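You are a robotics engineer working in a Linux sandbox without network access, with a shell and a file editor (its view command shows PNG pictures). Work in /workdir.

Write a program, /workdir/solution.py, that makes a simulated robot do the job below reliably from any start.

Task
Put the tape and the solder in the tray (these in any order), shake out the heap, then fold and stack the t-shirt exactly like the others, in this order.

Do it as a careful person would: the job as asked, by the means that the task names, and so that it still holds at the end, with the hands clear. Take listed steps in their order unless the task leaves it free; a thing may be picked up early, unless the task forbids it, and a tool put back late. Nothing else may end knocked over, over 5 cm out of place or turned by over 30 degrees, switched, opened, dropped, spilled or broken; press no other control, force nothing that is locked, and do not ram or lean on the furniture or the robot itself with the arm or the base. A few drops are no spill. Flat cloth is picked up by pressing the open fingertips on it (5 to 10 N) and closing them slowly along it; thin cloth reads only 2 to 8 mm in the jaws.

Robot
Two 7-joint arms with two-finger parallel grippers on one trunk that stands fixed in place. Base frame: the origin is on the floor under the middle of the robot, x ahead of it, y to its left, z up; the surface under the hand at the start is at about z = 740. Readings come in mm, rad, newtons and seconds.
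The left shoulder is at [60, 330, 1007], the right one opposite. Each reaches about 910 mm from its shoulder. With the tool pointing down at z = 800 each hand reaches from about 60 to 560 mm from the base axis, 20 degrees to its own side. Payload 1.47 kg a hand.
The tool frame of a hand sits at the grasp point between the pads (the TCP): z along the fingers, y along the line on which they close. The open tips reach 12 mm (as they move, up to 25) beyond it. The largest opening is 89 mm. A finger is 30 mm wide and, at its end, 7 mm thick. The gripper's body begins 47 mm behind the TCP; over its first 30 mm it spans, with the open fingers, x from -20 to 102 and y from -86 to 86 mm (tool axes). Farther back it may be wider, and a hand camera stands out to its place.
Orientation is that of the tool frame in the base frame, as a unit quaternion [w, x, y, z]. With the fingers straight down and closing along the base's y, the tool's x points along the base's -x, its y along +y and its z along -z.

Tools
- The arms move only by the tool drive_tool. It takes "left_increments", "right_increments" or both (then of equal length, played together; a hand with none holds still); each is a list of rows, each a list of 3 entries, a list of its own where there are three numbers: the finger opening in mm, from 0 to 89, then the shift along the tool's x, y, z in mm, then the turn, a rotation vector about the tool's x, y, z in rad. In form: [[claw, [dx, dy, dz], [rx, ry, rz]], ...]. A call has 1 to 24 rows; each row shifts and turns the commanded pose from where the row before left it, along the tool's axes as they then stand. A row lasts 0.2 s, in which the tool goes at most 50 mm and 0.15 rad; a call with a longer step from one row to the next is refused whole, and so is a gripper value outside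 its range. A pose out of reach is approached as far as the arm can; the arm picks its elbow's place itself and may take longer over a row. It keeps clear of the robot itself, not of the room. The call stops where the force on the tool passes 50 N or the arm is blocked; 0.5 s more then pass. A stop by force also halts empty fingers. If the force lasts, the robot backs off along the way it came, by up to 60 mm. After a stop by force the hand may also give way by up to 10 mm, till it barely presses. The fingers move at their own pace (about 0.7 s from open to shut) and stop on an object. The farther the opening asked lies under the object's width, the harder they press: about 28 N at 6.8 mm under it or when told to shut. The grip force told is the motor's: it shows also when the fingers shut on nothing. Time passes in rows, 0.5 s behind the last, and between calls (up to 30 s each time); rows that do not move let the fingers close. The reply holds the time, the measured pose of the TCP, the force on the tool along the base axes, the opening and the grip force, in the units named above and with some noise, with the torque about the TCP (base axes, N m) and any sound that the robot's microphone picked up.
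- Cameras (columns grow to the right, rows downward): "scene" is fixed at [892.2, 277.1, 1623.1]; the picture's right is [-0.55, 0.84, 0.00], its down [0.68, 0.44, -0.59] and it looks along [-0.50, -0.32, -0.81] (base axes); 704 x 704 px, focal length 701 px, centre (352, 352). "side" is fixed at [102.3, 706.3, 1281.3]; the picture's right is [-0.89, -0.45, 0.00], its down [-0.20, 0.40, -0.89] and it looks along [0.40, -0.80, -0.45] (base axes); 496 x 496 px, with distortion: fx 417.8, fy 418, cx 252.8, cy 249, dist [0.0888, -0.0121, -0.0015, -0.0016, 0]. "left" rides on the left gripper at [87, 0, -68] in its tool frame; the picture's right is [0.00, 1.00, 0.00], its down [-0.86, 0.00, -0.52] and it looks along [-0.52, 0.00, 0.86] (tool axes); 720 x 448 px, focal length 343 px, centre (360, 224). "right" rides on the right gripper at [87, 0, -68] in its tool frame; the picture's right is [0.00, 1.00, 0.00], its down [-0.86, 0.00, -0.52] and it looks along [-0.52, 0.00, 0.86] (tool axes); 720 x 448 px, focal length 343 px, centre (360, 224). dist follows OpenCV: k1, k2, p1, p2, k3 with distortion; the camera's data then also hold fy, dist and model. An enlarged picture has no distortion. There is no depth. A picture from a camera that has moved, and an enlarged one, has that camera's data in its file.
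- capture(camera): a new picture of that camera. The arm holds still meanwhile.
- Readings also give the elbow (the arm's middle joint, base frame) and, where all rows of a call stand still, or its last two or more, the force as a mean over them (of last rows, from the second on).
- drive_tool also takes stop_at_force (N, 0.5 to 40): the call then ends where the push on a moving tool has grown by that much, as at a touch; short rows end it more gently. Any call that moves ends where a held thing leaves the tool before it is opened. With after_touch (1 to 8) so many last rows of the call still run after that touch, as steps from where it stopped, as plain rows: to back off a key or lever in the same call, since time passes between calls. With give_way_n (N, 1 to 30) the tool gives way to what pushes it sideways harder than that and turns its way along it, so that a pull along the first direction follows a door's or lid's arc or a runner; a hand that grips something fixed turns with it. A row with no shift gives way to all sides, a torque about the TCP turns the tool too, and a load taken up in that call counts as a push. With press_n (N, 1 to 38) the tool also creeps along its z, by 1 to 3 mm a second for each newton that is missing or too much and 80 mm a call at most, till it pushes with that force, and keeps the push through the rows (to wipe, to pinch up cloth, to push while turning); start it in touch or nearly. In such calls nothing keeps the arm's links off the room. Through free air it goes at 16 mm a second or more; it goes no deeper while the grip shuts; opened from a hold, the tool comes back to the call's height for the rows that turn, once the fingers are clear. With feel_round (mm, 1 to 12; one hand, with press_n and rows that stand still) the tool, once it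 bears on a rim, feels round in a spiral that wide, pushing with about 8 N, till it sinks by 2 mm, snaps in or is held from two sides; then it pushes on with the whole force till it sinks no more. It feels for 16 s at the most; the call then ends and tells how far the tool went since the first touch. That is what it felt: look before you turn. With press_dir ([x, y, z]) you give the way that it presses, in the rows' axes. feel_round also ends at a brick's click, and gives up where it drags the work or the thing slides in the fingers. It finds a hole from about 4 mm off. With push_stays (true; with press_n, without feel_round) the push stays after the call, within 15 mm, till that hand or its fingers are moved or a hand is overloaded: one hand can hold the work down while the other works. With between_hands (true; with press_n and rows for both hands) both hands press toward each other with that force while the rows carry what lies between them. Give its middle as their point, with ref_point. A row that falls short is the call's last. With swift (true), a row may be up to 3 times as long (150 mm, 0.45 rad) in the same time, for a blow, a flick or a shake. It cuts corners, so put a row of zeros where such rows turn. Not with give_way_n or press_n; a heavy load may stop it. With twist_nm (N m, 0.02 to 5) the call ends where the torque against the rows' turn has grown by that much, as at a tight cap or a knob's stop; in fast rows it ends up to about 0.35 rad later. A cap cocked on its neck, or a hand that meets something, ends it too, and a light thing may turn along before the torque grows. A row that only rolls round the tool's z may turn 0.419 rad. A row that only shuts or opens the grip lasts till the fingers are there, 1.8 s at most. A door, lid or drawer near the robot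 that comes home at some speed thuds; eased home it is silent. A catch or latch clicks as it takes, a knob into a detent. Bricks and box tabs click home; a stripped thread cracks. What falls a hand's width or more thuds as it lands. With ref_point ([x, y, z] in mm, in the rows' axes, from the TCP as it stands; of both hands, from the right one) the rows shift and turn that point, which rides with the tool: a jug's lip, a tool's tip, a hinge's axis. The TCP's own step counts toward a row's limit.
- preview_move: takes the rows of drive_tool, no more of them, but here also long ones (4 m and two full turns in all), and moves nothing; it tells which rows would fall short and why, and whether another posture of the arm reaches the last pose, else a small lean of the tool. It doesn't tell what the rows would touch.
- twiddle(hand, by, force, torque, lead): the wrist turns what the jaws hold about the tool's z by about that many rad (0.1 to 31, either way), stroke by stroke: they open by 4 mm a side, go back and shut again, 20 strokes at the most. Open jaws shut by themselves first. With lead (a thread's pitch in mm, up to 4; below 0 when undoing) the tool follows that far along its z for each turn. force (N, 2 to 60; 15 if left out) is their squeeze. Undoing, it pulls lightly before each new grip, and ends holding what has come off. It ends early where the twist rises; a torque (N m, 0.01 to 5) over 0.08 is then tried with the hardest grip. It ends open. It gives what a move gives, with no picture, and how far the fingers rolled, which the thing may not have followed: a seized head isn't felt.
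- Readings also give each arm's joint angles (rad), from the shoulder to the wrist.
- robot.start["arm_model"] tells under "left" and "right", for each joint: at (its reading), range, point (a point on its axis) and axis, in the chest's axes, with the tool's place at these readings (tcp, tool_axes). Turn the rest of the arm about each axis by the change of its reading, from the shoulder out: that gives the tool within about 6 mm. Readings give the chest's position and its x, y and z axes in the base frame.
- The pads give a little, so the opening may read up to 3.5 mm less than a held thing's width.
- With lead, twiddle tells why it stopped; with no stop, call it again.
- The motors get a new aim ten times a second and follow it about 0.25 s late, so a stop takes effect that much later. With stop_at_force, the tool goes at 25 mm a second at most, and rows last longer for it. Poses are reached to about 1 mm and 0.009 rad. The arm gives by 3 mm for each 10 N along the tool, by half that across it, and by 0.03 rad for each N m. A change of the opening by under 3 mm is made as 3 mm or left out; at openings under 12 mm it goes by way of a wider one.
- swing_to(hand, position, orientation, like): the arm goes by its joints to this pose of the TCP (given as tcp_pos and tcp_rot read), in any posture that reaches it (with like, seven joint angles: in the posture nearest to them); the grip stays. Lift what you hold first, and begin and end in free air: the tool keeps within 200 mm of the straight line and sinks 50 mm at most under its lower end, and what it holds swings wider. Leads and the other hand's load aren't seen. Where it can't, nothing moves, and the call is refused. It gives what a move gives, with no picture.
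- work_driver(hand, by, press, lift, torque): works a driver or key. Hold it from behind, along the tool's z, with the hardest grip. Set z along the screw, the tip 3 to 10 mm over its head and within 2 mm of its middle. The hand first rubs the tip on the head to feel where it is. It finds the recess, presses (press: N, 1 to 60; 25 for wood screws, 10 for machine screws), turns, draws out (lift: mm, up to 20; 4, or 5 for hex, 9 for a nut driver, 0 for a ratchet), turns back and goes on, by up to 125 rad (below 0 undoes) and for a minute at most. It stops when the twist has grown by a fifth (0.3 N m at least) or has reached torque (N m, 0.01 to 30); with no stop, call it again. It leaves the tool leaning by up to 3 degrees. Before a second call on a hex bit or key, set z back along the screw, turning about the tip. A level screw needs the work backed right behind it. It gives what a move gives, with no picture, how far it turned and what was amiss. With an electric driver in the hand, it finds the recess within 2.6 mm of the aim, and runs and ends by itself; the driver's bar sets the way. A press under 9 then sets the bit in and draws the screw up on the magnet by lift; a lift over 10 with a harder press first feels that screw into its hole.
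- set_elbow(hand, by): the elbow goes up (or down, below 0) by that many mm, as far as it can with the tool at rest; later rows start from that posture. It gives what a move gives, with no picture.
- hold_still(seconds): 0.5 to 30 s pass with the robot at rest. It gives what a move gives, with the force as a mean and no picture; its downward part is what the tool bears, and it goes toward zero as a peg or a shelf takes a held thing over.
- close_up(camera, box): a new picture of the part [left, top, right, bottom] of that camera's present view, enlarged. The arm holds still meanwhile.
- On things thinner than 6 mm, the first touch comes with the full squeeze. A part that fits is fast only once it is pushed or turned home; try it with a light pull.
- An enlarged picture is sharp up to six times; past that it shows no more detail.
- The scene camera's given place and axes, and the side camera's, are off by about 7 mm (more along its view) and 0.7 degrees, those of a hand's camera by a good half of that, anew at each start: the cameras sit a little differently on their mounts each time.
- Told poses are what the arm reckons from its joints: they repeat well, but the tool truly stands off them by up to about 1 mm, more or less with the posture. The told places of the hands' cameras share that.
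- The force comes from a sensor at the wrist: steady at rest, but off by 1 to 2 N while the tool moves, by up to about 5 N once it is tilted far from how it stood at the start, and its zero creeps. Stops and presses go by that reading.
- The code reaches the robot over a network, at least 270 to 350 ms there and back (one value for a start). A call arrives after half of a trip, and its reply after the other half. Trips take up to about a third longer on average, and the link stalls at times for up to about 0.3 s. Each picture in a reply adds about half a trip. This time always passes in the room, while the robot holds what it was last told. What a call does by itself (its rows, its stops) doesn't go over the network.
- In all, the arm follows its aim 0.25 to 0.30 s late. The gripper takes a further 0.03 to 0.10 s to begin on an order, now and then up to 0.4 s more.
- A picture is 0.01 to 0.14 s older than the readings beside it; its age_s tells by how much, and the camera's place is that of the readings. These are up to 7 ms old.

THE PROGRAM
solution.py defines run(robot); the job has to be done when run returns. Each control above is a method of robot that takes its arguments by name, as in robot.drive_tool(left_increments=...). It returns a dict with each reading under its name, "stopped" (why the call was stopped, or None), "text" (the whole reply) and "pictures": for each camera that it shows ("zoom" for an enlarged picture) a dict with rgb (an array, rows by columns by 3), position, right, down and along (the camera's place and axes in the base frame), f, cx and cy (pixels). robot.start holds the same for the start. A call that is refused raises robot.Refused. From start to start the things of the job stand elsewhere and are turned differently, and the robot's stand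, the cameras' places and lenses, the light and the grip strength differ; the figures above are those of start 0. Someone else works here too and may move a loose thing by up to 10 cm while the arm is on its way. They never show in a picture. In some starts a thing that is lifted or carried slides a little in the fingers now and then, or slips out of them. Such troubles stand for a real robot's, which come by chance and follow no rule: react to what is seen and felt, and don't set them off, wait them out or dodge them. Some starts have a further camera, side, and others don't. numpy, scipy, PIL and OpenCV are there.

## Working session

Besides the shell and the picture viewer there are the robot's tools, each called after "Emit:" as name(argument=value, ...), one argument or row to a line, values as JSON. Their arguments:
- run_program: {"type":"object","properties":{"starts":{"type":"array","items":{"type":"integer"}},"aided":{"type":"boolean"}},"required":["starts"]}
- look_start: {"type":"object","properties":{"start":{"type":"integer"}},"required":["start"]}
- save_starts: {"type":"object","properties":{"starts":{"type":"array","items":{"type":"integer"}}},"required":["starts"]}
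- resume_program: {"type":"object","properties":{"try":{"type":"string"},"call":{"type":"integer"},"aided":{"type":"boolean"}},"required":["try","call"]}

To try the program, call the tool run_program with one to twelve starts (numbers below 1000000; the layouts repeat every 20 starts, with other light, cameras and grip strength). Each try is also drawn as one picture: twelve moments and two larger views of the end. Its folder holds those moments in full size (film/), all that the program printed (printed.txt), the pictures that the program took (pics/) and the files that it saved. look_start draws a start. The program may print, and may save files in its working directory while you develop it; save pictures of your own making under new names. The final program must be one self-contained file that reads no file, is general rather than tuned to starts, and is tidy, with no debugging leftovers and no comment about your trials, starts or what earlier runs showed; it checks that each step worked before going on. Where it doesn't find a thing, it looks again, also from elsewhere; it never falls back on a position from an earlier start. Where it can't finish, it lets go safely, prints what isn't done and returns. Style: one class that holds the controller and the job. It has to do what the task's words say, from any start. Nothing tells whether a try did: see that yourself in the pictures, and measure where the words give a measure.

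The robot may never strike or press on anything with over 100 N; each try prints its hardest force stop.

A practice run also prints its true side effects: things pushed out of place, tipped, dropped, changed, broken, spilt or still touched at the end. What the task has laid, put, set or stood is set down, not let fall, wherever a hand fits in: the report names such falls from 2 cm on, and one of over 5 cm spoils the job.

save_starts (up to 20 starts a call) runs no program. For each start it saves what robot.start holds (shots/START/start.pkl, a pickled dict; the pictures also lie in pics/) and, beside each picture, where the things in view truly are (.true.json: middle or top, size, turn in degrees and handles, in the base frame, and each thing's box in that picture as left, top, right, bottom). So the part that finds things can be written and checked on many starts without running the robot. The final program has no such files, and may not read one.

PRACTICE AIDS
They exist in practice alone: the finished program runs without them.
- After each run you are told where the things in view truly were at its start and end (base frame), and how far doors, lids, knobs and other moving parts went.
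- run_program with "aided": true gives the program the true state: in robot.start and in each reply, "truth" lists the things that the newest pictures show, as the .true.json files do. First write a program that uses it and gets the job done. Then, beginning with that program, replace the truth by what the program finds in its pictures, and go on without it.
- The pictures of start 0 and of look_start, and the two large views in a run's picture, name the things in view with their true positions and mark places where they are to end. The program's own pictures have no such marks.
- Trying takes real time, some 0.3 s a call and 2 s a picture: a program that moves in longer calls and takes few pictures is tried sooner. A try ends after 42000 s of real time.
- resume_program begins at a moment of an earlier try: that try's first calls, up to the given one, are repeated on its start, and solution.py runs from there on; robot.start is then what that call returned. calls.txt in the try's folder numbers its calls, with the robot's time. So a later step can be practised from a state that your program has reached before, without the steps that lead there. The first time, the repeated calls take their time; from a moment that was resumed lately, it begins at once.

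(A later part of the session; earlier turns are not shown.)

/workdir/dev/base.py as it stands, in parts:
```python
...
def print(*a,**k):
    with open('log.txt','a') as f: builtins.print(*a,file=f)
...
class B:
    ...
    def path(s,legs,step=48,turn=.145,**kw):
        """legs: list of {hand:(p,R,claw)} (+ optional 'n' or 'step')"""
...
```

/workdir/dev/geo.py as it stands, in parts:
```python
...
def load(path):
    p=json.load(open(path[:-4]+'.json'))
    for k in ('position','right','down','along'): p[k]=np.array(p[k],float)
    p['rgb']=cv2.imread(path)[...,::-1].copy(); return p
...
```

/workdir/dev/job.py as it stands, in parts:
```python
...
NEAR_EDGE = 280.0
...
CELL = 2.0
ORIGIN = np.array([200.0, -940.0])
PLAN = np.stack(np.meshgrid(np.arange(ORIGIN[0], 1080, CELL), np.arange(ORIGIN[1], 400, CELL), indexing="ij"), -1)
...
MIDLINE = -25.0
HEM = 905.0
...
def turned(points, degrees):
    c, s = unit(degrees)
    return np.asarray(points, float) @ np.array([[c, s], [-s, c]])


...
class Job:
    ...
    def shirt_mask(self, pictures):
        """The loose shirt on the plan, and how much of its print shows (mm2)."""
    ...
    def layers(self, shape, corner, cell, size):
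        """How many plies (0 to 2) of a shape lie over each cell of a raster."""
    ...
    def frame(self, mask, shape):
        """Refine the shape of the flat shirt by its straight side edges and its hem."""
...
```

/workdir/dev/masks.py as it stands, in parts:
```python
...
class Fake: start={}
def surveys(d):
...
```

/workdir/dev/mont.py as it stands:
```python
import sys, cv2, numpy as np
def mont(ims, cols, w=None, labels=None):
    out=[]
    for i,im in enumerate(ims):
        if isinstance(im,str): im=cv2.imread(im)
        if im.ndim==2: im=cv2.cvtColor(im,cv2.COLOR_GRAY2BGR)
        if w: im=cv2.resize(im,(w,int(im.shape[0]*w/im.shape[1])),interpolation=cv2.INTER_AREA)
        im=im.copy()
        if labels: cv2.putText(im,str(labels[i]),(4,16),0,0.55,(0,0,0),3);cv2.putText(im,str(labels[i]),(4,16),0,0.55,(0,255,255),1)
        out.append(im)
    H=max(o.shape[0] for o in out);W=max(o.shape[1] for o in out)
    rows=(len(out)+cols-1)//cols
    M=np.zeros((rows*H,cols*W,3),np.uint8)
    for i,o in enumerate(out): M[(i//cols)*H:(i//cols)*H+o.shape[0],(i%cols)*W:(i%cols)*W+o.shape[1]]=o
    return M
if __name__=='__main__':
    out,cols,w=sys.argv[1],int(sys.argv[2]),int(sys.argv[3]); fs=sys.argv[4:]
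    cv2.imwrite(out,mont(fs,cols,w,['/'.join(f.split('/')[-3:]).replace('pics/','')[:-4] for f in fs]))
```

View /workdir/view/a.png

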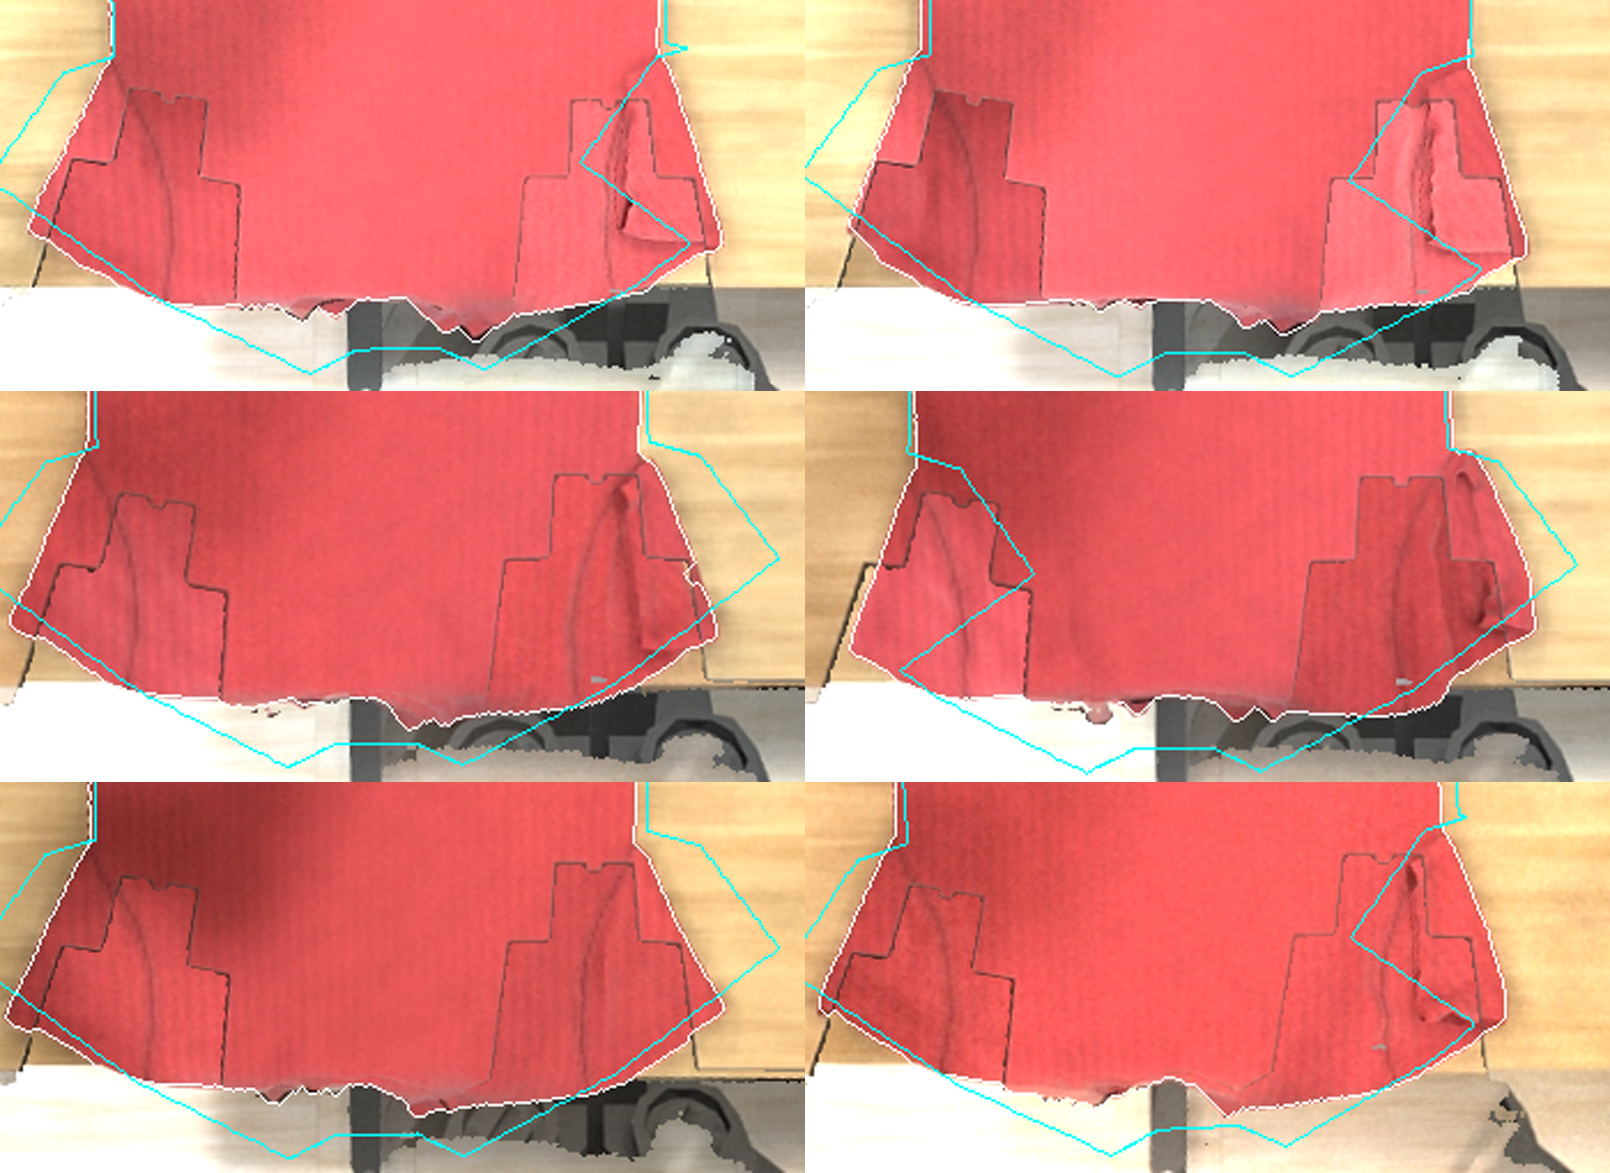

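```bash
cd /workdir; sed -n 1,60p runs/031_start4/log.txt | cut -c1-210; grep -B3 "holds no cloth" runs/031_start9/log.txt runs/031_start8/log.txt -h | cut -c1-330; grep -h -A1 "pinch {'left': (\[8" runs/031_start{0,5,8,9}/log.txt | grep -v "^--" | sed 's/q\[[^]]*\]//g' | cut -c1-200
```

```text
start 08:46:02
1 prepare/swing 0 r2(+2) c4.1  l[480,300,1080] w88.8 F[-1,-1,0] q[0.3,-0.5,-0.2,2.4,-0.2,0.9,0.2] 
2 prepare/swing 0 r5(+2) c7.8  r[450,-199,1100] w88.8 F[0,0,0] q[0.3,-0.6,0.0,2.3,0.0,0.9,-0.0] 
3 prepare/stow 2 r6(+1) c9.2  r[400,-201,1119] w88.8 F[0,0,0] q[0.3,-0.7,0.1,2.4,-0.0,1.1,0.2] 
4 capture {'camera': 'right'} +1
     {'top_z': 859.0, 'own_corners': [[774, -246, 742], [634, -275, 741], [749, -133, 742], [731, -308, 741]], 'lies_open': 0.13, 'neck': [512, -209, 744]}
5 capture {'camera': 'right'} +1
6 stow/carry 12 r10(+2) c13.9  r[477,57,930] w88.8 F[0,0,0] q[0.6,0.4,0.2,1.7,-0.1,1.1,-1.0] 
7 capture {'camera': 'right'} +1
8 stow/carry 7 r12(+2) c16.7  r[356,-40,831] w88.8 F[0,0,0] q[0.5,0.0,0.2,2.4,-0.0,0.7,-1.0] 
9 capture {'camera': 'right'} +1
10 stow/carry 1 r13(+1) c18.3  r[354,-43,787] w78.0 F[0,0,0] q[0.5,0.1,0.2,2.5,-0.1,0.5,-0.9] 
11 stow/carry 3 r15(+1) c20.1  r[353,-45,765] w78.0 F[0,0,0] q[0.6,0.2,0.2,2.5,-0.1,0.5,-0.9] 
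12 stow/carry 1 r17(+2) c22.2  r[353,-45,766] w53.2 F[0,0,0] q[0.6,0.2,0.2,2.5,-0.1,0.5,-0.9] 
13 stow/carry 5 r19(+2) c24.0  r[471,70,798] w53.2 F[0,0,0] q[0.6,0.6,0.2,1.8,-0.1,0.8,-0.9] 
14 stow/carry 4 r21(+2) c25.7 stopped in row 3 (right hand): the force on the tool changed by as much as was a r[471,70,788] w53.2 F[0,0,1] q[0.6,0.6,0.2,1.8,-0.1,0.8,-0.9] 
15 stow/carry 1 r22(+1) c26.8  r[469,69,808] w53.2 F[0,0,0] q[0.6,0.5,0.2,1.8,-0.1,0.8,-0.9] 
16 stow/carry 3 r24(+2) c28.4  r[489,-34,811] w53.2 F[0,0,0] q[0.5,0.4,0.2,2.0,-0.1,0.7,-1.1] 
17 stow/carry 5 r27(+3) c31.0 stopped in row 5 (right hand): the force on the tool changed by as much as was a r[489,-34,775] w53.2 F[0,0,1] q[0.5,0.5,0.2,2.0,-0.1,0.7,-1.1] 
18 stow/carry 1 r28(+1) c32.3  r[490,-34,775] w63.2 F[0,0,0] q[0.5,0.5,0.2,2.0,-0.1,0.7,-1.1] 
19 prepare/stow 4 r29(+1) c33.9  r[488,-35,960] w73.2 F[0,0,0] q[0.4,0.2,0.2,1.8,-0.0,1.1,-1.1] 
20 prepare/stow 12 r32(+3) c37.2  r[400,-199,1120] w88.8 F[0,0,0] q[0.1,-0.7,0.2,2.4,0.1,1.1,0.1] 
21 capture {'camera': 'right'} +1
22 capture {'camera': 'right'} +1
23 stow/carry 15 r36(+3) c42.1  r[550,117,929] w88.8 F[0,0,-1] q[0.6,0.8,0.3,1.1,-0.2,1.3,-1.4] 
24 capture {'camera': 'right'} +1
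25 stow/carry 7 r39(+2) c45.7  r[496,-29,830] w88.8 F[0,0,0] q[0.3,0.4,0.3,2.0,-0.2,0.8,-1.5] 
26 capture {'camera': 'right'} +1
27 stow/carry 1 r41(+1) c47.3  r[490,-32,789] w78.0 F[0,0,0] q[0.3,0.5,0.3,2.0,-0.2,0.7,-1.5] 
28 stow/carry 3 r42(+1) c49.1  r[489,-34,763] w78.0 F[0,0,0] q[0.3,0.5,0.3,2.0,-0.2,0.6,-1.5] 
29 stow/carry 1 r44(+2) c51.8  r[489,-34,764] w53.7 F[0,0,2] q[0.3,0.5,0.3,2.0,-0.2,0.6,-1.5] 
30 stow/carry 5 r46(+2) c53.6  r[538,126,799] w53.7 F[0,0,0] q[0.6,0.9,0.3,1.3,-0.2,1.0,-1.3] 
31 stow/carry 4 r49(+3) c56.2 stopped in row 4 (right hand): the force on the tool changed by as much as was a r[537,126,768] w53.7 F[0,0,0] q[0.6,0.9,0.3,1.3,-0.3,1.0,-1.3] 
32 stow/carry 1 r50(+1) c57.4  r[537,126,768] w62.9 F[0,0,0] q[0.6,0.9,0.3,1.3,-0.3,1.0,-1.3] 
33 prepare/stow 5 r51(+1) c59.3  r[536,126,960] w72.9 F[0,0,0] q[0.6,0.7,0.3,1.0,-0.2,1.4,-1.3] 
34 prepare/stow 15 r54(+2) c63.2  r[399,-199,1120] w88.3 F[0,0,0] q[0.1,-0.7,0.2,2.4,0.1,1.1,0.1] 
35 capture {'camera': 'right'} +1
36 capture {'camera': 'right'} +1
37 prepare/stow 1 r57(+1) c65.2  r[400,-199,1121] w88.8 F[0,0,0] q[0.1,-0.7,0.2,2.4,0.1,1.1,0.1] 
38 capture {'camera': 'right'} +1
39 capture {'camera': 'right'} +1
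40 stow/carry 15 r61(+3) c70.9  r[549,117,930] w88.8 F[0,0,0] q[0.6,0.8,0.3,1.1,-0.2,1.3,-1.4] 
41 capture {'camera': 'right'} +1
42 stow/carry 16 r65(+3) c75.6  r[354,-422,828] w88.8 F[0,0,0] q[-0.1,-0.3,-0.2,2.8,-0.1,0.6,-2.4] 
43 capture {'camera': 'right'} +1
44 stow/carry 1 r67(+1) c78.1  r[349,-425,792] w63.7 F[0,0,0] q[-0.1,-0.2,-0.2,2.8,-0.1,0.5,-2.5] 
45 stow/carry 3 r68(+1) c79.9  r[348,-426,767] w63.7 F[0,0,0] q[-0.1,-0.1,-0.3,2.8,-0.0,0.4,-2.5] 
46 stow/carry 1 r69(+1) c81.3  r[348,-426,768] w39.2 F[0,0,0] q[-0.1,-0.1,-0.3,2.8,-0.0,0.4,-2.5] 
47 stow/carry 14 r74(+5) c85.7  r[511,176,801] w39.2 F[0,0,-1] q[0.7,0.9,0.2,1.2,-0.2,1.1,-1.3] 
48 stow/carry 4 r76(+2) c88.1 stopped in row 4 (right hand): the force on the tool changed by as much as was a r[511,176,772] w39.2 F[0,0,0] q[0.7,1.0,0.2,1.2,-0.2,1.0,-1.3] 
49 stow/carry 1 r77(+1) c89.3  r[511,176,772] w49.1 F[0,0,0] q[0.7,1.0,0.2,1.2,-0.2,1.0,-1.3] 
50 prepare/stow 4 r78(+1) c91.0  r[510,176,960] w59.1 F[0,0,-1] q[0.7,0.8,0.3,0.8,-0.2,1.5,-1.3] 
51 prepare/stow 15 r81(+3) c95.6  r[401,-198,1121] w88.8 F[0,0,0] q[0.3,-0.7,0.1,2.4,-0.0,1.1,0.2] 
52 capture {'camera': 'right'} +1
53 capture {'camera': 'right'} +1
54 find_pile/find_pile 6 r84(+1) c98.7  r[484,-671,1211] w88.8 F[0,0,0] q[0.3,-0.1,-1.1,1.6,0.3,1.2,-0.8] 
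55 capture {'camera': 'right'} +1
   pile [500, -672] 0.8 [361, 286] [([500, -671, 769], None)]
56 capture {'camera': 'left'} +1
57 prepare/find_tray 4 r86(+1) c101.3  l[466,171,960] w88.8 F[-1,-2,0] q[0.5,-0.4,-0.2,2.7,-0.2,0.3,0.1] 
   mask 4 area 282860 letters 0.0
   pinch {'left': ([878, 206], 1, [1, 35]), 'right': ([886, -244], 1, [1, 35])} (44,)
92 pinch/pinch 13 r743(+53) c193.0  l[878,204,780] w0.0 F[0,0,10] q[0.2,1.2,-0.1,0.9,-0.1,0.4,0.3] | r[882,-246,770] w3.9 F[0,0,3] q[0.2,1.2,-0.2,0.9,0.1,0.4,0.1] 
## shaking out: the left hand holds no cloth
--
   ready False hem [879, -15] [13, 10, 124, 67]
   pinch {'left': ([866, 197], 1, [1, 30]), 'right': ([876, -239], 1, [1, 30])} (44,)
125 pinch/pinch 13 r1377(+16) c289.8  l[864,197,772] w2.5 F[1,-1,1] q[0.3,1.2,-0.2,0.9,0.1,0.5,0.2] | r[874,-242,772] w0.8 F[0,0,0] q[0.2,1.3,-0.3,0.8,0.3,0.5,-0.0] 
## shaking out: the right hand holds no cloth
--
64 shake_out/shake_loose 4 r91(+3) c108.3  l[419,400,1149] w60.0 F[0,0,0] q[0.3,-0.8,-0.4,2.3,-0.3,1.1,0.1] 
   pinch {'right': ([786, -248], -1, [1, 10])} (60,)
65 pinch/pinch 13 r108(+17) c113.0  r[790,-248,768] w0.0 F[0,0,0] q[0.2,1.1,-0.1,1.0,0.1,0.9,0.1] 
## shaking out: the right hand holds no cloth
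   pinch {'left': ([836, 252], 3, [4, 20]), 'right': ([860, -179], 3, [1, 30])} (44,)
131 pinch/pinch 13 r1391(+30) c286.0  l[839,251,771] w4.1 F[-1,-1,4]  | r[859,-180,772] w3.7 F[0,1,3]  
   pinch {'left': ([883, 192], 0, [0, 35]), 'right': ([882, -241], 0, [1, 35])} (44,)
140 pinch/pinch 13 r1625(+25) c314.9  l[879,189,772] w4.4 F[1,-3,3]  | r[879,-240,772] w3.7 F[-1,2,2]  
   pinch {'left': ([881, 192], 0, [0, 35]), 'right': ([880, -245], 0, [1, 35])} (44,)
149 pinch/pinch 13 r1903(+78) c346.3  l[878,190,772] w3.7 F[1,-2,3]  | r[876,-245,771] w4.1 F[0,1,2]  
   pinch {'left': ([840, 226], 0, [-3, 20]), 'right': ([839, -215], 0, [-2, 25])} (44,)
98 pinch/pinch 13 r980(+65) c215.2  l[843,226,770] w4.4 F[0,-1,3]  | r[840,-212,770] w3.2 F[0,2,2]  
   pinch {'left': ([881, 190], 0, [0, 35]), 'right': ([882, -247], 0, [1, 35])} (44,)
107 pinch/pinch 13 r1166(+24) c243.9  l[878,190,771] w4.1 F[-1,-1,4]  | r[879,-246,770] w4.1 F[0,1,2]  
   pinch {'left': ([885, 158], -1, [-2, 40]), 'right': ([875, -257], -1, [0, 30])} (44,)
116 pinch/pinch 13 r1415(+20) c271.9  l[880,157,770] w2.7 F[0,-2,4]  | r[874,-258,772] w4.1 F[0,2,2]  
   pinch {'left': ([871, 173], 0, [-1, 35]), 'right': ([871, -252], 0, [0, 30])} (44,)
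126 pinch/pinch 13 r1644(+27) c302.1  l[868,171,771] w2.0 F[-1,0,4]  | r[871,-256,771] w3.6 F[0,1,1]  
   pinch {'left': ([831, 227], 1, [2, 20]), 'right': ([842, -196], 1, [0, 25])} (44,)
109 pinch/pinch 13 r1281(+82) c249.3  l[835,224,771] w5.6 F[0,-2,4]  | r[842,-194,771] w3.2 F[0,0,4]  
   pinch {'left': ([874, 195], 1, [1, 35]), 'right': ([882, -233], 1, [2, 35])} (44,)
118 pinch/pinch 13 r1522(+17) c277.7  l[872,192,772] w3.2 F[1,-3,3]  | r[878,-232,771] w3.2 F[0,2,4]  
   pinch {'left': ([881, 190], 0, [0, 35]), 'right': ([884, -243], 0, [1, 35])} (44,)
127 pinch/pinch 13 r1802(+80) c310.0  l[876,190,770] w2.8 F[0,-2,3]  | r[882,-243,771] w4.0 F[1,1,3]  
   pinch {'left': ([871, 194], 1, [0, 35]), 'right': ([882, -242], 1, [1, 35])} (44,)
136 pinch/pinch 13 r2006(+16) c337.7  l[868,193,771] w2.4 F[1,-2,2]  | r[879,-243,770] w2.4 F[1,0,3]  
   pinch {'left': ([878, 206], 1, [1, 35]), 'right': ([886, -244], 1, [1, 35])} (44,)
92 pinch/pinch 13 r743(+53) c193.0  l[878,204,780] w0.0 F[0,0,10]  | r[882,-246,770] w3.9 F[0,0,3]  
   pinch {'left': ([888, 197], 0, [1, 40]), 'right': ([888, -249], 0, [1, 35])} (44,)
98 pinch/pinch 13 r792(+20) c206.1  l[883,194,771] w3.1 F[0,-2,3]  | r[884,-249,770] w3.1 F[0,1,3]  
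   pinch {'left': ([872, 185], 1, [0, 35]), 'right': ([880, -253], 1, [0, 35])} (44,)
107 pinch/pinch 13 r990(+19) c234.1  l[868,184,771] w3.6 F[0,-2,3]  | r[876,-253,771] w3.1 F[0,2,3]  
   pinch {'left': ([885, 200], 0, [1, 35]), 'right': ([883, -232], 0, [2, 35])} (44,)
116 pinch/pinch 13 r1183(+20) c262.3  l[882,198,772] w2.0 F[1,-1,4]  | r[880,-235,771] w4.8 F[0,1,3]  
   pinch {'left': ([866, 197], 1, [1, 30]), 'right': ([876, -239], 1, [1, 30])} (44,)
125 pinch/pinch 13 r1377(+16) c289.8  l[864,197,772] w2.5 F[1,-1,1]  | r[874,-242,772] w0.8 F[0,0,0]  
   pinch {'left': ([863, 192], 2, [0, 30]), 'right': ([877, -240], 2, [1, 30])} (44,)
131 pinch/pinch 13 r1483(+69) c305.9  l[861,193,771] w3.1 F[1,-2,3]  | r[875,-240,771] w3.6 F[-1,1,4]  
```

View /workdir/runs/031_start4/film.png

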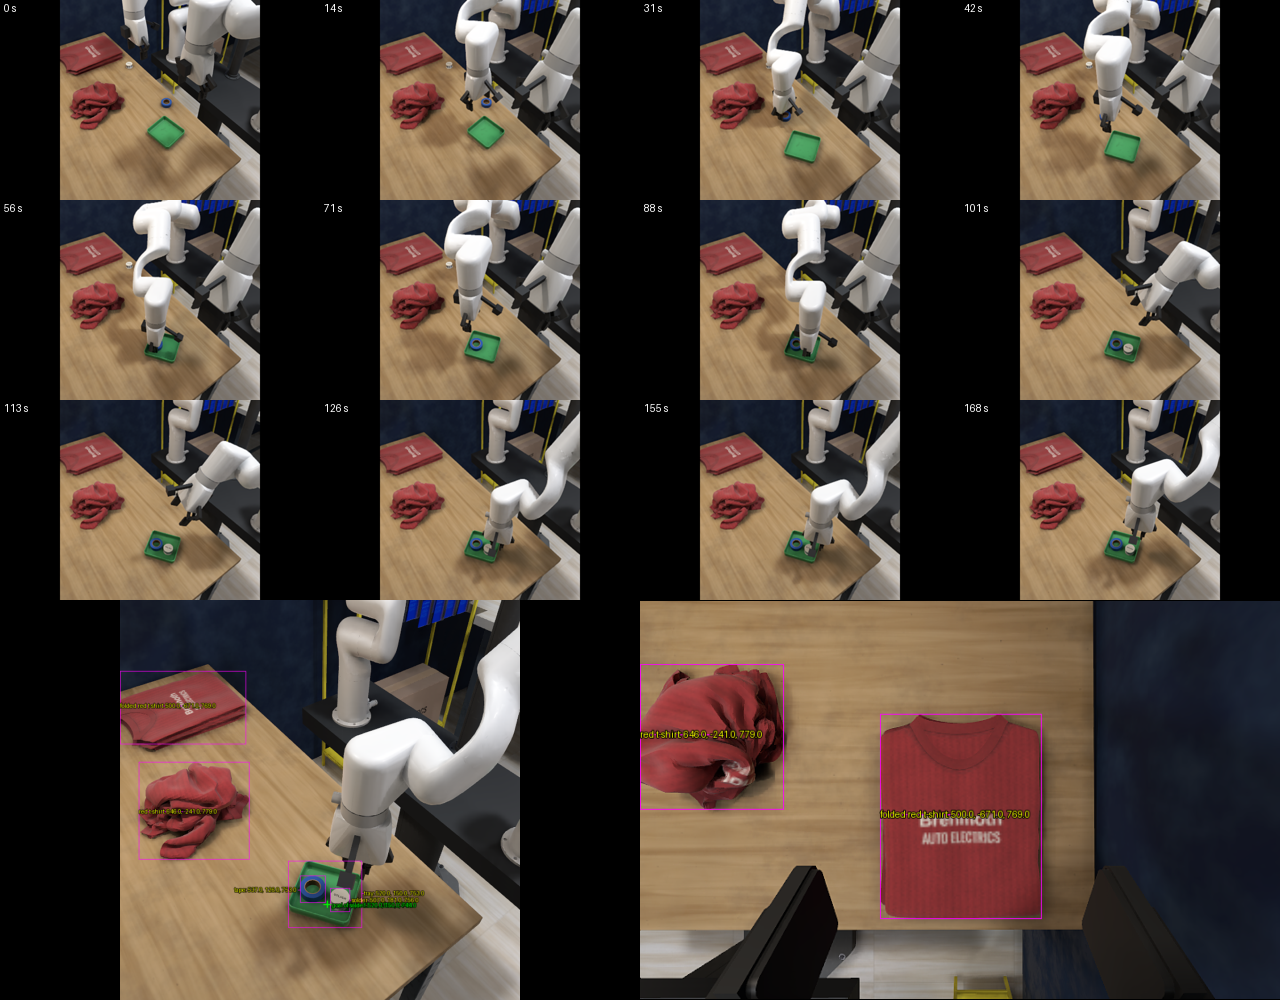

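```bash
cd /workdir; grep -h "survey/\|pinch/pinch" runs/031_start9/log.txt runs/031_start8/log.txt | sed 's/q\[[^]]*\]//g' | cut -c1-150; cat dev/masks.py | head -30; cat dev/show.py; ls runs/031_start9/pics | head -50 | tr '\n' ' '; cat runs/031_start9/pics/$(ls runs/031_start9/pics | grep json | tail -2 | head -1)
```

```text
67 survey/survey 7 r95(+2) c111.1  l[440,150,1290] w0.0 F[0,0,0]  | r[440,-211,1289] w0.0 F[0,0,0]  
71 pinch/pinch 11 r169(+70) c124.0  r[552,-313,765] w5.6 F[0,0,2]  
76 pinch/pinch 10 r359(+45) c140.9  l[431,166,767] w2.5 F[0,0,7]  
81 survey/survey 7 r501(+2) c158.7  l[440,149,1290] w0.0 F[0,0,0]  | r[440,-211,1289] w0.0 F[0,0,0]  
84 pinch/pinch 13 r522(+20) c164.4  l[395,37,767] w3.1 F[1,-2,4]  | r[792,-504,771] w3.6 F[0,1,4]  
89 survey/survey 5 r688(+2) c183.5  l[441,151,1289] w0.0 F[0,0,0]  | r[441,-210,1289] w0.0 F[0,0,0]  
92 pinch/pinch 13 r743(+53) c193.0  l[878,204,780] w0.0 F[0,0,10]  | r[882,-246,770] w3.9 F[0,0,3]  
95 survey/survey 8 r771(+3) c200.0  l[441,148,1290] w0.0 F[0,0,0]  | r[439,-210,1289] w0.0 F[0,0,0]  
98 pinch/pinch 13 r792(+20) c206.1  l[883,194,771] w3.1 F[0,-2,3]  | r[884,-249,770] w3.1 F[0,1,3]  
104 survey/survey 7 r969(+3) c227.9  l[438,151,1290] w0.0 F[0,-1,0]  | r[440,-209,1291] w0.0 F[0,0,0]  
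107 pinch/pinch 13 r990(+19) c234.1  l[868,184,771] w3.6 F[0,-2,3]  | r[876,-253,771] w3.1 F[0,2,3]  
113 survey/survey 7 r1162(+3) c256.1  l[443,148,1290] w0.0 F[1,0,0]  | r[438,-212,1289] w0.0 F[0,0,0]  
116 pinch/pinch 13 r1183(+20) c262.3  l[882,198,772] w2.0 F[1,-1,4]  | r[880,-235,771] w4.8 F[0,1,3]  
122 survey/survey 7 r1360(+2) c284.2  l[441,149,1287] w0.0 F[1,-1,-2]  | r[440,-209,1288] w0.0 F[1,0,-1]  
125 pinch/pinch 13 r1377(+16) c289.8  l[864,197,772] w2.5 F[1,-1,1]  | r[874,-242,772] w0.8 F[0,0,0]  
128 survey/survey 8 r1412(+3) c295.9  l[441,150,1291] w0.0 F[1,-1,0]  | r[440,-210,1291] w0.0 F[0,0,0]  
131 pinch/pinch 13 r1483(+69) c305.9  l[861,193,771] w3.1 F[1,-2,3]  | r[875,-240,771] w3.6 F[-1,1,4]  
137 survey/survey 7 r1657(+4) c327.3  l[442,148,1289] w0.0 F[0,-1,0]  | r[440,-209,1289] w0.0 F[0,0,0]  
61 survey/survey 7 r87(+2) c104.7  l[441,150,1291] w0.0 F[0,0,1]  | r[441,-212,1291] w0.0 F[1,-1,1]  
65 pinch/pinch 13 r108(+17) c113.0  r[790,-248,768] w0.0 F[0,0,0]  
68 survey/survey 7 r167(+23) c120.4  l[440,151,1290] w0.0 F[1,-1,1]  | r[438,-210,1289] w0.0 F[1,-1,1]  
72 pinch/pinch 11 r192(+21) c128.9  r[551,-310,765] w4.0 F[0,0,1]  
77 pinch/pinch 11 r432(+57) c147.5  l[531,86,769] w5.6 F[1,-1,6]  
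82 survey/survey 7 r593(+2) c164.0  l[439,152,1291] w0.0 F[0,-1,0]  | r[440,-210,1291] w0.0 F[0,-1,2]  
83 survey/swing 0 r595(+2) c165.8  l[441,150,1290] w0.0 F[1,-1,1]  
87 pinch/pinch 13 r629(+30) c175.8  r[790,-440,772] w4.0 F[0,0,0]  
92 pinch/pinch 11 r829(+50) c194.2  l[462,138,768] w4.0 F[1,0,7]  
97 survey/survey 7 r999(+2) c212.3  l[440,152,1291] w0.0 F[1,0,1]  | r[438,-208,1289] w0.0 F[0,0,2]  
98 survey/swing 0 r1001(+2) c214.3  l[441,149,1289] w0.0 F[1,-1,1]  
101 pinch/pinch 13 r1022(+20) c220.2  l[428,96,769] w3.6 F[2,-1,7]  | r[757,-483,770] w3.6 F[-1,1,5]  
106 survey/survey 5 r1197(+2) c239.7  l[441,151,1290] w0.0 F[1,0,0]  | r[439,-212,1289] w0.0 F[1,-1,1]  
109 pinch/pinch 13 r1281(+82) c249.3  l[835,224,771] w5.6 F[0,-2,4]  | r[842,-194,771] w3.2 F[0,0,4]  
115 survey/survey 7 r1503(+3) c272.0  l[441,149,1290] w0.0 F[1,-1,1]  | r[439,-210,1292] w0.0 F[1,-1,1]  
118 pinch/pinch 13 r1522(+17) c277.7  l[872,192,772] w3.2 F[1,-3,3]  | r[878,-232,771] w3.2 F[0,2,4]  
124 survey/survey 7 r1720(+3) c299.6  l[442,148,1289] w0.0 F[1,0,0]  | r[441,-211,1290] w0.0 F[1,0,1]  
127 pinch/pinch 13 r1802(+80) c310.0  l[876,190,770] w2.8 F[0,-2,3]  | r[882,-243,771] w4.0 F[1,1,3]  
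133 survey/survey 7 r1989(+3) c332.0  l[441,151,1289] w0.0 F[1,0,1]  | r[441,-209,1289] w0.0 F[1,-1,1]  
136 pinch/pinch 13 r2006(+16) c337.7  l[868,193,771] w2.4 F[1,-2,2]  | r[879,-243,770] w2.4 F[1,0,3]  
142 survey/survey 7 r2178(+3) c361.3  l[439,150,1290] w0.0 F[1,-1,0]  | r[441,-209,1288] w0.0 F[0,-1,1]  
import sys,glob,pickle,os
sys.path.insert(0,'/workdir/dev')
from geo import load
from job import *
import job
class Fake: start={}
def surveys(d):
    j=Job(Fake())
    if os.path.exists(d+'/state.pkl'): j.__dict__.update(pickle.load(open(d+'/state.pkl','rb')))
    else: j.pile=(np.array([530,-700.]),0,np.array([420,350.]))
    out=[]
    for f in sorted(glob.glob(d+'/pics/*_left.png')):
        n=int(os.path.basename(f)[:3]); g=f'{d}/pics/{n+1:03d}_right.png'
        if n and os.path.exists(g):
            a,b=load(f),load(g)
            if a['position'][2]>1200 and b['position'][2]>1200: out.append([j.sorted_colours(a,'left'),j.sorted_colours(b,'right')])
    return j,out
import sys,glob,time
sys.path.insert(0,'/workdir/dev')
from geo import load
from mont import mont
import job as J
from job import *
class Fake:
    start={}
def rgbplan(j,pics,z=744):
    acc=0;W=0
    for p in pics:
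        eye=np.array(p['position']); w=1/(1+(norm(PLAN-eye[:2])/(eye[2]-TABLE))**2)**8
        q=dict(p,ok=cv2.erode((p['cloth']|p['table']|p['tray']|p['letters']|p['tape']).astype(np.uint8),np.ones((1,1)))+1e-4)
        w=w*j.plan(q,'ok',z)**3; acc=acc+j.plan(p,'rgb',z)*w[...,None]; W=W+w
    return (acc/(W[...,None]+1e-30)).astype(np.uint8)[...,::-1].copy()
def px(P): return np.round((np.asarray(P)-ORIGIN)/CELL).astype(np.int32)[...,::-1]
def draw(j,im,mask=None,shape=None,pts=()):
    im=im.copy()
    if mask is not None: im[mask&~ndimage.binary_erosion(mask)]=(255,255,255)
    if shape is not None:
        half=np.array(list(PATTERN.values()),float); ring=np.vstack([half,half[::-1]*[-1,1],half[:1]])
        d=np.vstack([np.linspace(a,b,30) for a,b in zip(ring,ring[1:])])
        cv2.polylines(im,[np.ascontiguousarray(px(j.placed(d,shape)))],True,(255,255,0),1)
    for p in pts: cv2.circle(im,tuple(int(v) for v in px(p[:2])),4,(0,255,0),1)
    return np.ascontiguousarray(im[::-1,::-1])
if __name__=='__main__':
    ims=[];labs=[]
    for d in sys.argv[2:]:
        j=Job(Fake()); j.pile=(np.array([530,-700.]),0,np.array([420,350.]))
        pics=[j.sorted_colours(load(sorted(glob.glob(f'{d}/pics/*_{c}.png'))[-1]),c) for c in HANDS]
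        t=time.time(); m,L=j.shirt_mask(pics); s,q=j.fit_shape(m)
        print(d,np.round(s),round(q,3),L,m.sum()*4,round(time.time()-t,1))
        ims.append(draw(j,rgbplan(j,pics),m,s)[40:,:540]); labs.append(d.split('/')[-1]+' %.2f'%q)
    cv2.imwrite(sys.argv[1],mont(ims,3,None,labs))
000_left.json 000_left.png 000_right.json 000_right.png 000_scene.json 000_scene.png 000_side.json 000_side.png 005_right.json 005_right.png 006_right.json 006_right.png 009_right.json 009_right.png 011_right.json 011_right.png 023_right.json 023_right.png 024_right.json 024_right.png 026_right.json 026_right.png 027_right.json 027_right.png 030_right.json 030_right.png 032_right.json 032_right.png 044_right.json 044_right.png 045_right.json 045_right.png 048_right.json 048_right.png 049_left.json 049_left.png 051_left.json 051_left.png 052_left.json 052_left.png 055_left.json 055_left.png 060_left.json 060_left.png 062_left.json 062_left.png 070_left.json 070_left.png 072_left.json 072_left.png {"position": [467.5, -209.7, 1395.3], "right": [0.0033, -1.0, 0.0016], "down": [-0.9931, -0.0036, -0.1174], "along": [0.1174, -0.0011, -0.9931], "f": 342.8, "cx": 360.0, "cy": 224.0, "age_s": 0.095}
```

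```bash
cd /workdir; cat > dev/ready.py <<'EOF'
import sys; sys.path.insert(0,'/workdir/dev')
from masks import *
import pickle
out=[]
for d in sys.argv[1:]:
    j,S=surveys('runs/'+d)
    for k,p in enumerate(S):
        try: m,L=j.shirt_mask(p)
        except Trouble: continue
        out.append((d,k,np.packbits(m),L))
pickle.dump(out,open('dev/allmasks.pkl','wb'))
EOF
python3 dev/ready.py 030_start5 030_start2 031_start0 031_start5 031_start8 031_start9; cat > /tmp/r.py <<'EOF'
import sys; sys.path.insert(0,'/workdir/dev')
from masks import *
j=Job(Fake())
for d,k,m,L in pickle.load(open('/workdir/dev/allmasks.pkl','rb')):
    m=np.unpackbits(m)[:PLAN.shape[0]*PLAN.shape[1]].reshape(PLAN.shape[:2])>0
    if m.sum()*4<270000: continue
    sh=j.frame(m,np.array([HEM-350,MIDLINE,90,0,900]))
    model=j.layers(sh,ORIGIN,CELL,m.shape)>0
    across,up=np.moveaxis(turned(PLAN-sh[:2],-sh[2])+[0,350],-1,0)
    wrong=(model!=m)&(PLAN[...,0]>NEAR_EDGE)&~(model&(abs(across)>240)&(up>350))
    dep=ndimage.distance_transform_edt(wrong).max()*CELL*2
    print(d,k,m.sum()*4,np.round(sh[:3],1),'wrong',wrong.sum()*4,'depth',round(dep),'sleeves',[ (int((across*s)[m].max()),int(up[m][np.argmax((across*s)[m])])) for s in (1,-1)])
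EOF
python3 /tmp/r.py
```

```text
030_start5 3 293620 [559.3 -26.7  93.8] wrong 28548 depth 78 sleeves [(334, 425), (300, 487)]
030_start5 5 322640 [559.5 -23.8  93.1] wrong 6116 depth 16 sleeves [(348, 508), (301, 521)]
030_start5 7 271568 [554.  -12.3  89.3] wrong 52944 depth 116 sleeves [(300, 349), (322, 436)]
030_start5 9 323680 [560.7 -11.6  91.3] wrong 5788 depth 20 sleeves [(349, 500), (320, 529)]
030_start5 11 276776 [556.1  -8.1  90.1] wrong 48440 depth 111 sleeves [(312, 373), (323, 462)]
030_start5 16 281460 [567.  -11.5  89.1] wrong 36944 depth 80 sleeves [(328, 444), (342, 507)]
030_start5 18 326956 [556.7 -16.5  91.2] wrong 5516 depth 14 sleeves [(345, 495), (326, 499)]
030_start5 19 326868 [556.3 -16.4  91.1] wrong 5336 depth 16 sleeves [(345, 495), (326, 498)]
030_start2 15 307000 [557.5 -19.7  91.3] wrong 11196 depth 31 sleeves [(291, 436), (325, 491)]
030_start2 16 306656 [555.9 -19.5  91.2] wrong 11996 depth 34 sleeves [(291, 437), (324, 472)]
030_start2 21 288108 [546.  -12.4  90.1] wrong 38232 depth 84 sleeves [(336, 423), (339, 460)]
030_start2 23 330400 [556.3 -11.7  90.2] wrong 8736 depth 23 sleeves [(344, 502), (343, 503)]
031_start0 4 314176 [542.7 -14.8  88.9] wrong 7480 depth 28 sleeves [(284, 548), (303, 562)]
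031_start0 5 309548 [536.  -23.5  90.2] wrong 8856 depth 30 sleeves [(300, 562), (307, 557)]
031_start5 3 315540 [548.  -35.8  90.4] wrong 6932 depth 28 sleeves [(311, 555), (290, 561)]
031_start5 4 307620 [539.5 -39.4  88.2] wrong 6864 depth 23 sleeves [(293, 550), (295, 562)]
031_start5 5 304728 [533.8 -38.9  89. ] wrong 7704 depth 23 sleeves [(307, 549), (292, 566)]
031_start5 6 308080 [540.9 -39.4  88.2] wrong 6756 depth 23 sleeves [(296, 554), (293, 563)]
031_start8 5 313104 [542.  -14.5  88.9] wrong 7244 depth 17 sleeves [(296, 545), (299, 552)]
031_start8 6 315160 [543.2 -20.1  88.4] wrong 7344 depth 23 sleeves [(292, 549), (303, 546)]
031_start8 7 312888 [540.1 -22.5  88.7] wrong 7792 depth 20 sleeves [(294, 552), (296, 559)]
031_start8 8 311620 [537.9  -9.2  88.8] wrong 6460 depth 22 sleeves [(289, 551), (293, 558)]
031_start9 2 282860 [554.5 -20.6  90.4] wrong 42940 depth 88 sleeves [(353, 515), (360, 517)]
031_start9 3 282504 [557.9 -24.6  89.6] wrong 41828 depth 88 sleeves [(353, 514), (358, 529)]
031_start9 4 317744 [547.1 -16.8  87.8] wrong 11280 depth 31 sleeves [(298, 564), (315, 559)]
031_start9 5 318004 [541.4  -6.2  88.9] wrong 7704 depth 27 sleeves [(292, 552), (311, 557)]
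031_start9 6 307960 [530.7 -27.6  91.1] wrong 9348 depth 20 sleeves [(291, 560), (304, 544)]
031_start9 7 308900 [532.2 -27.9  91. ] wrong 10060 depth 22 sleeves [(291, 563), (304, 545)]
031_start9 8 310072 [550.2 -27.1  87.9] wrong 10688 depth 20 sleeves [(269, 571), (303, 541)]
```

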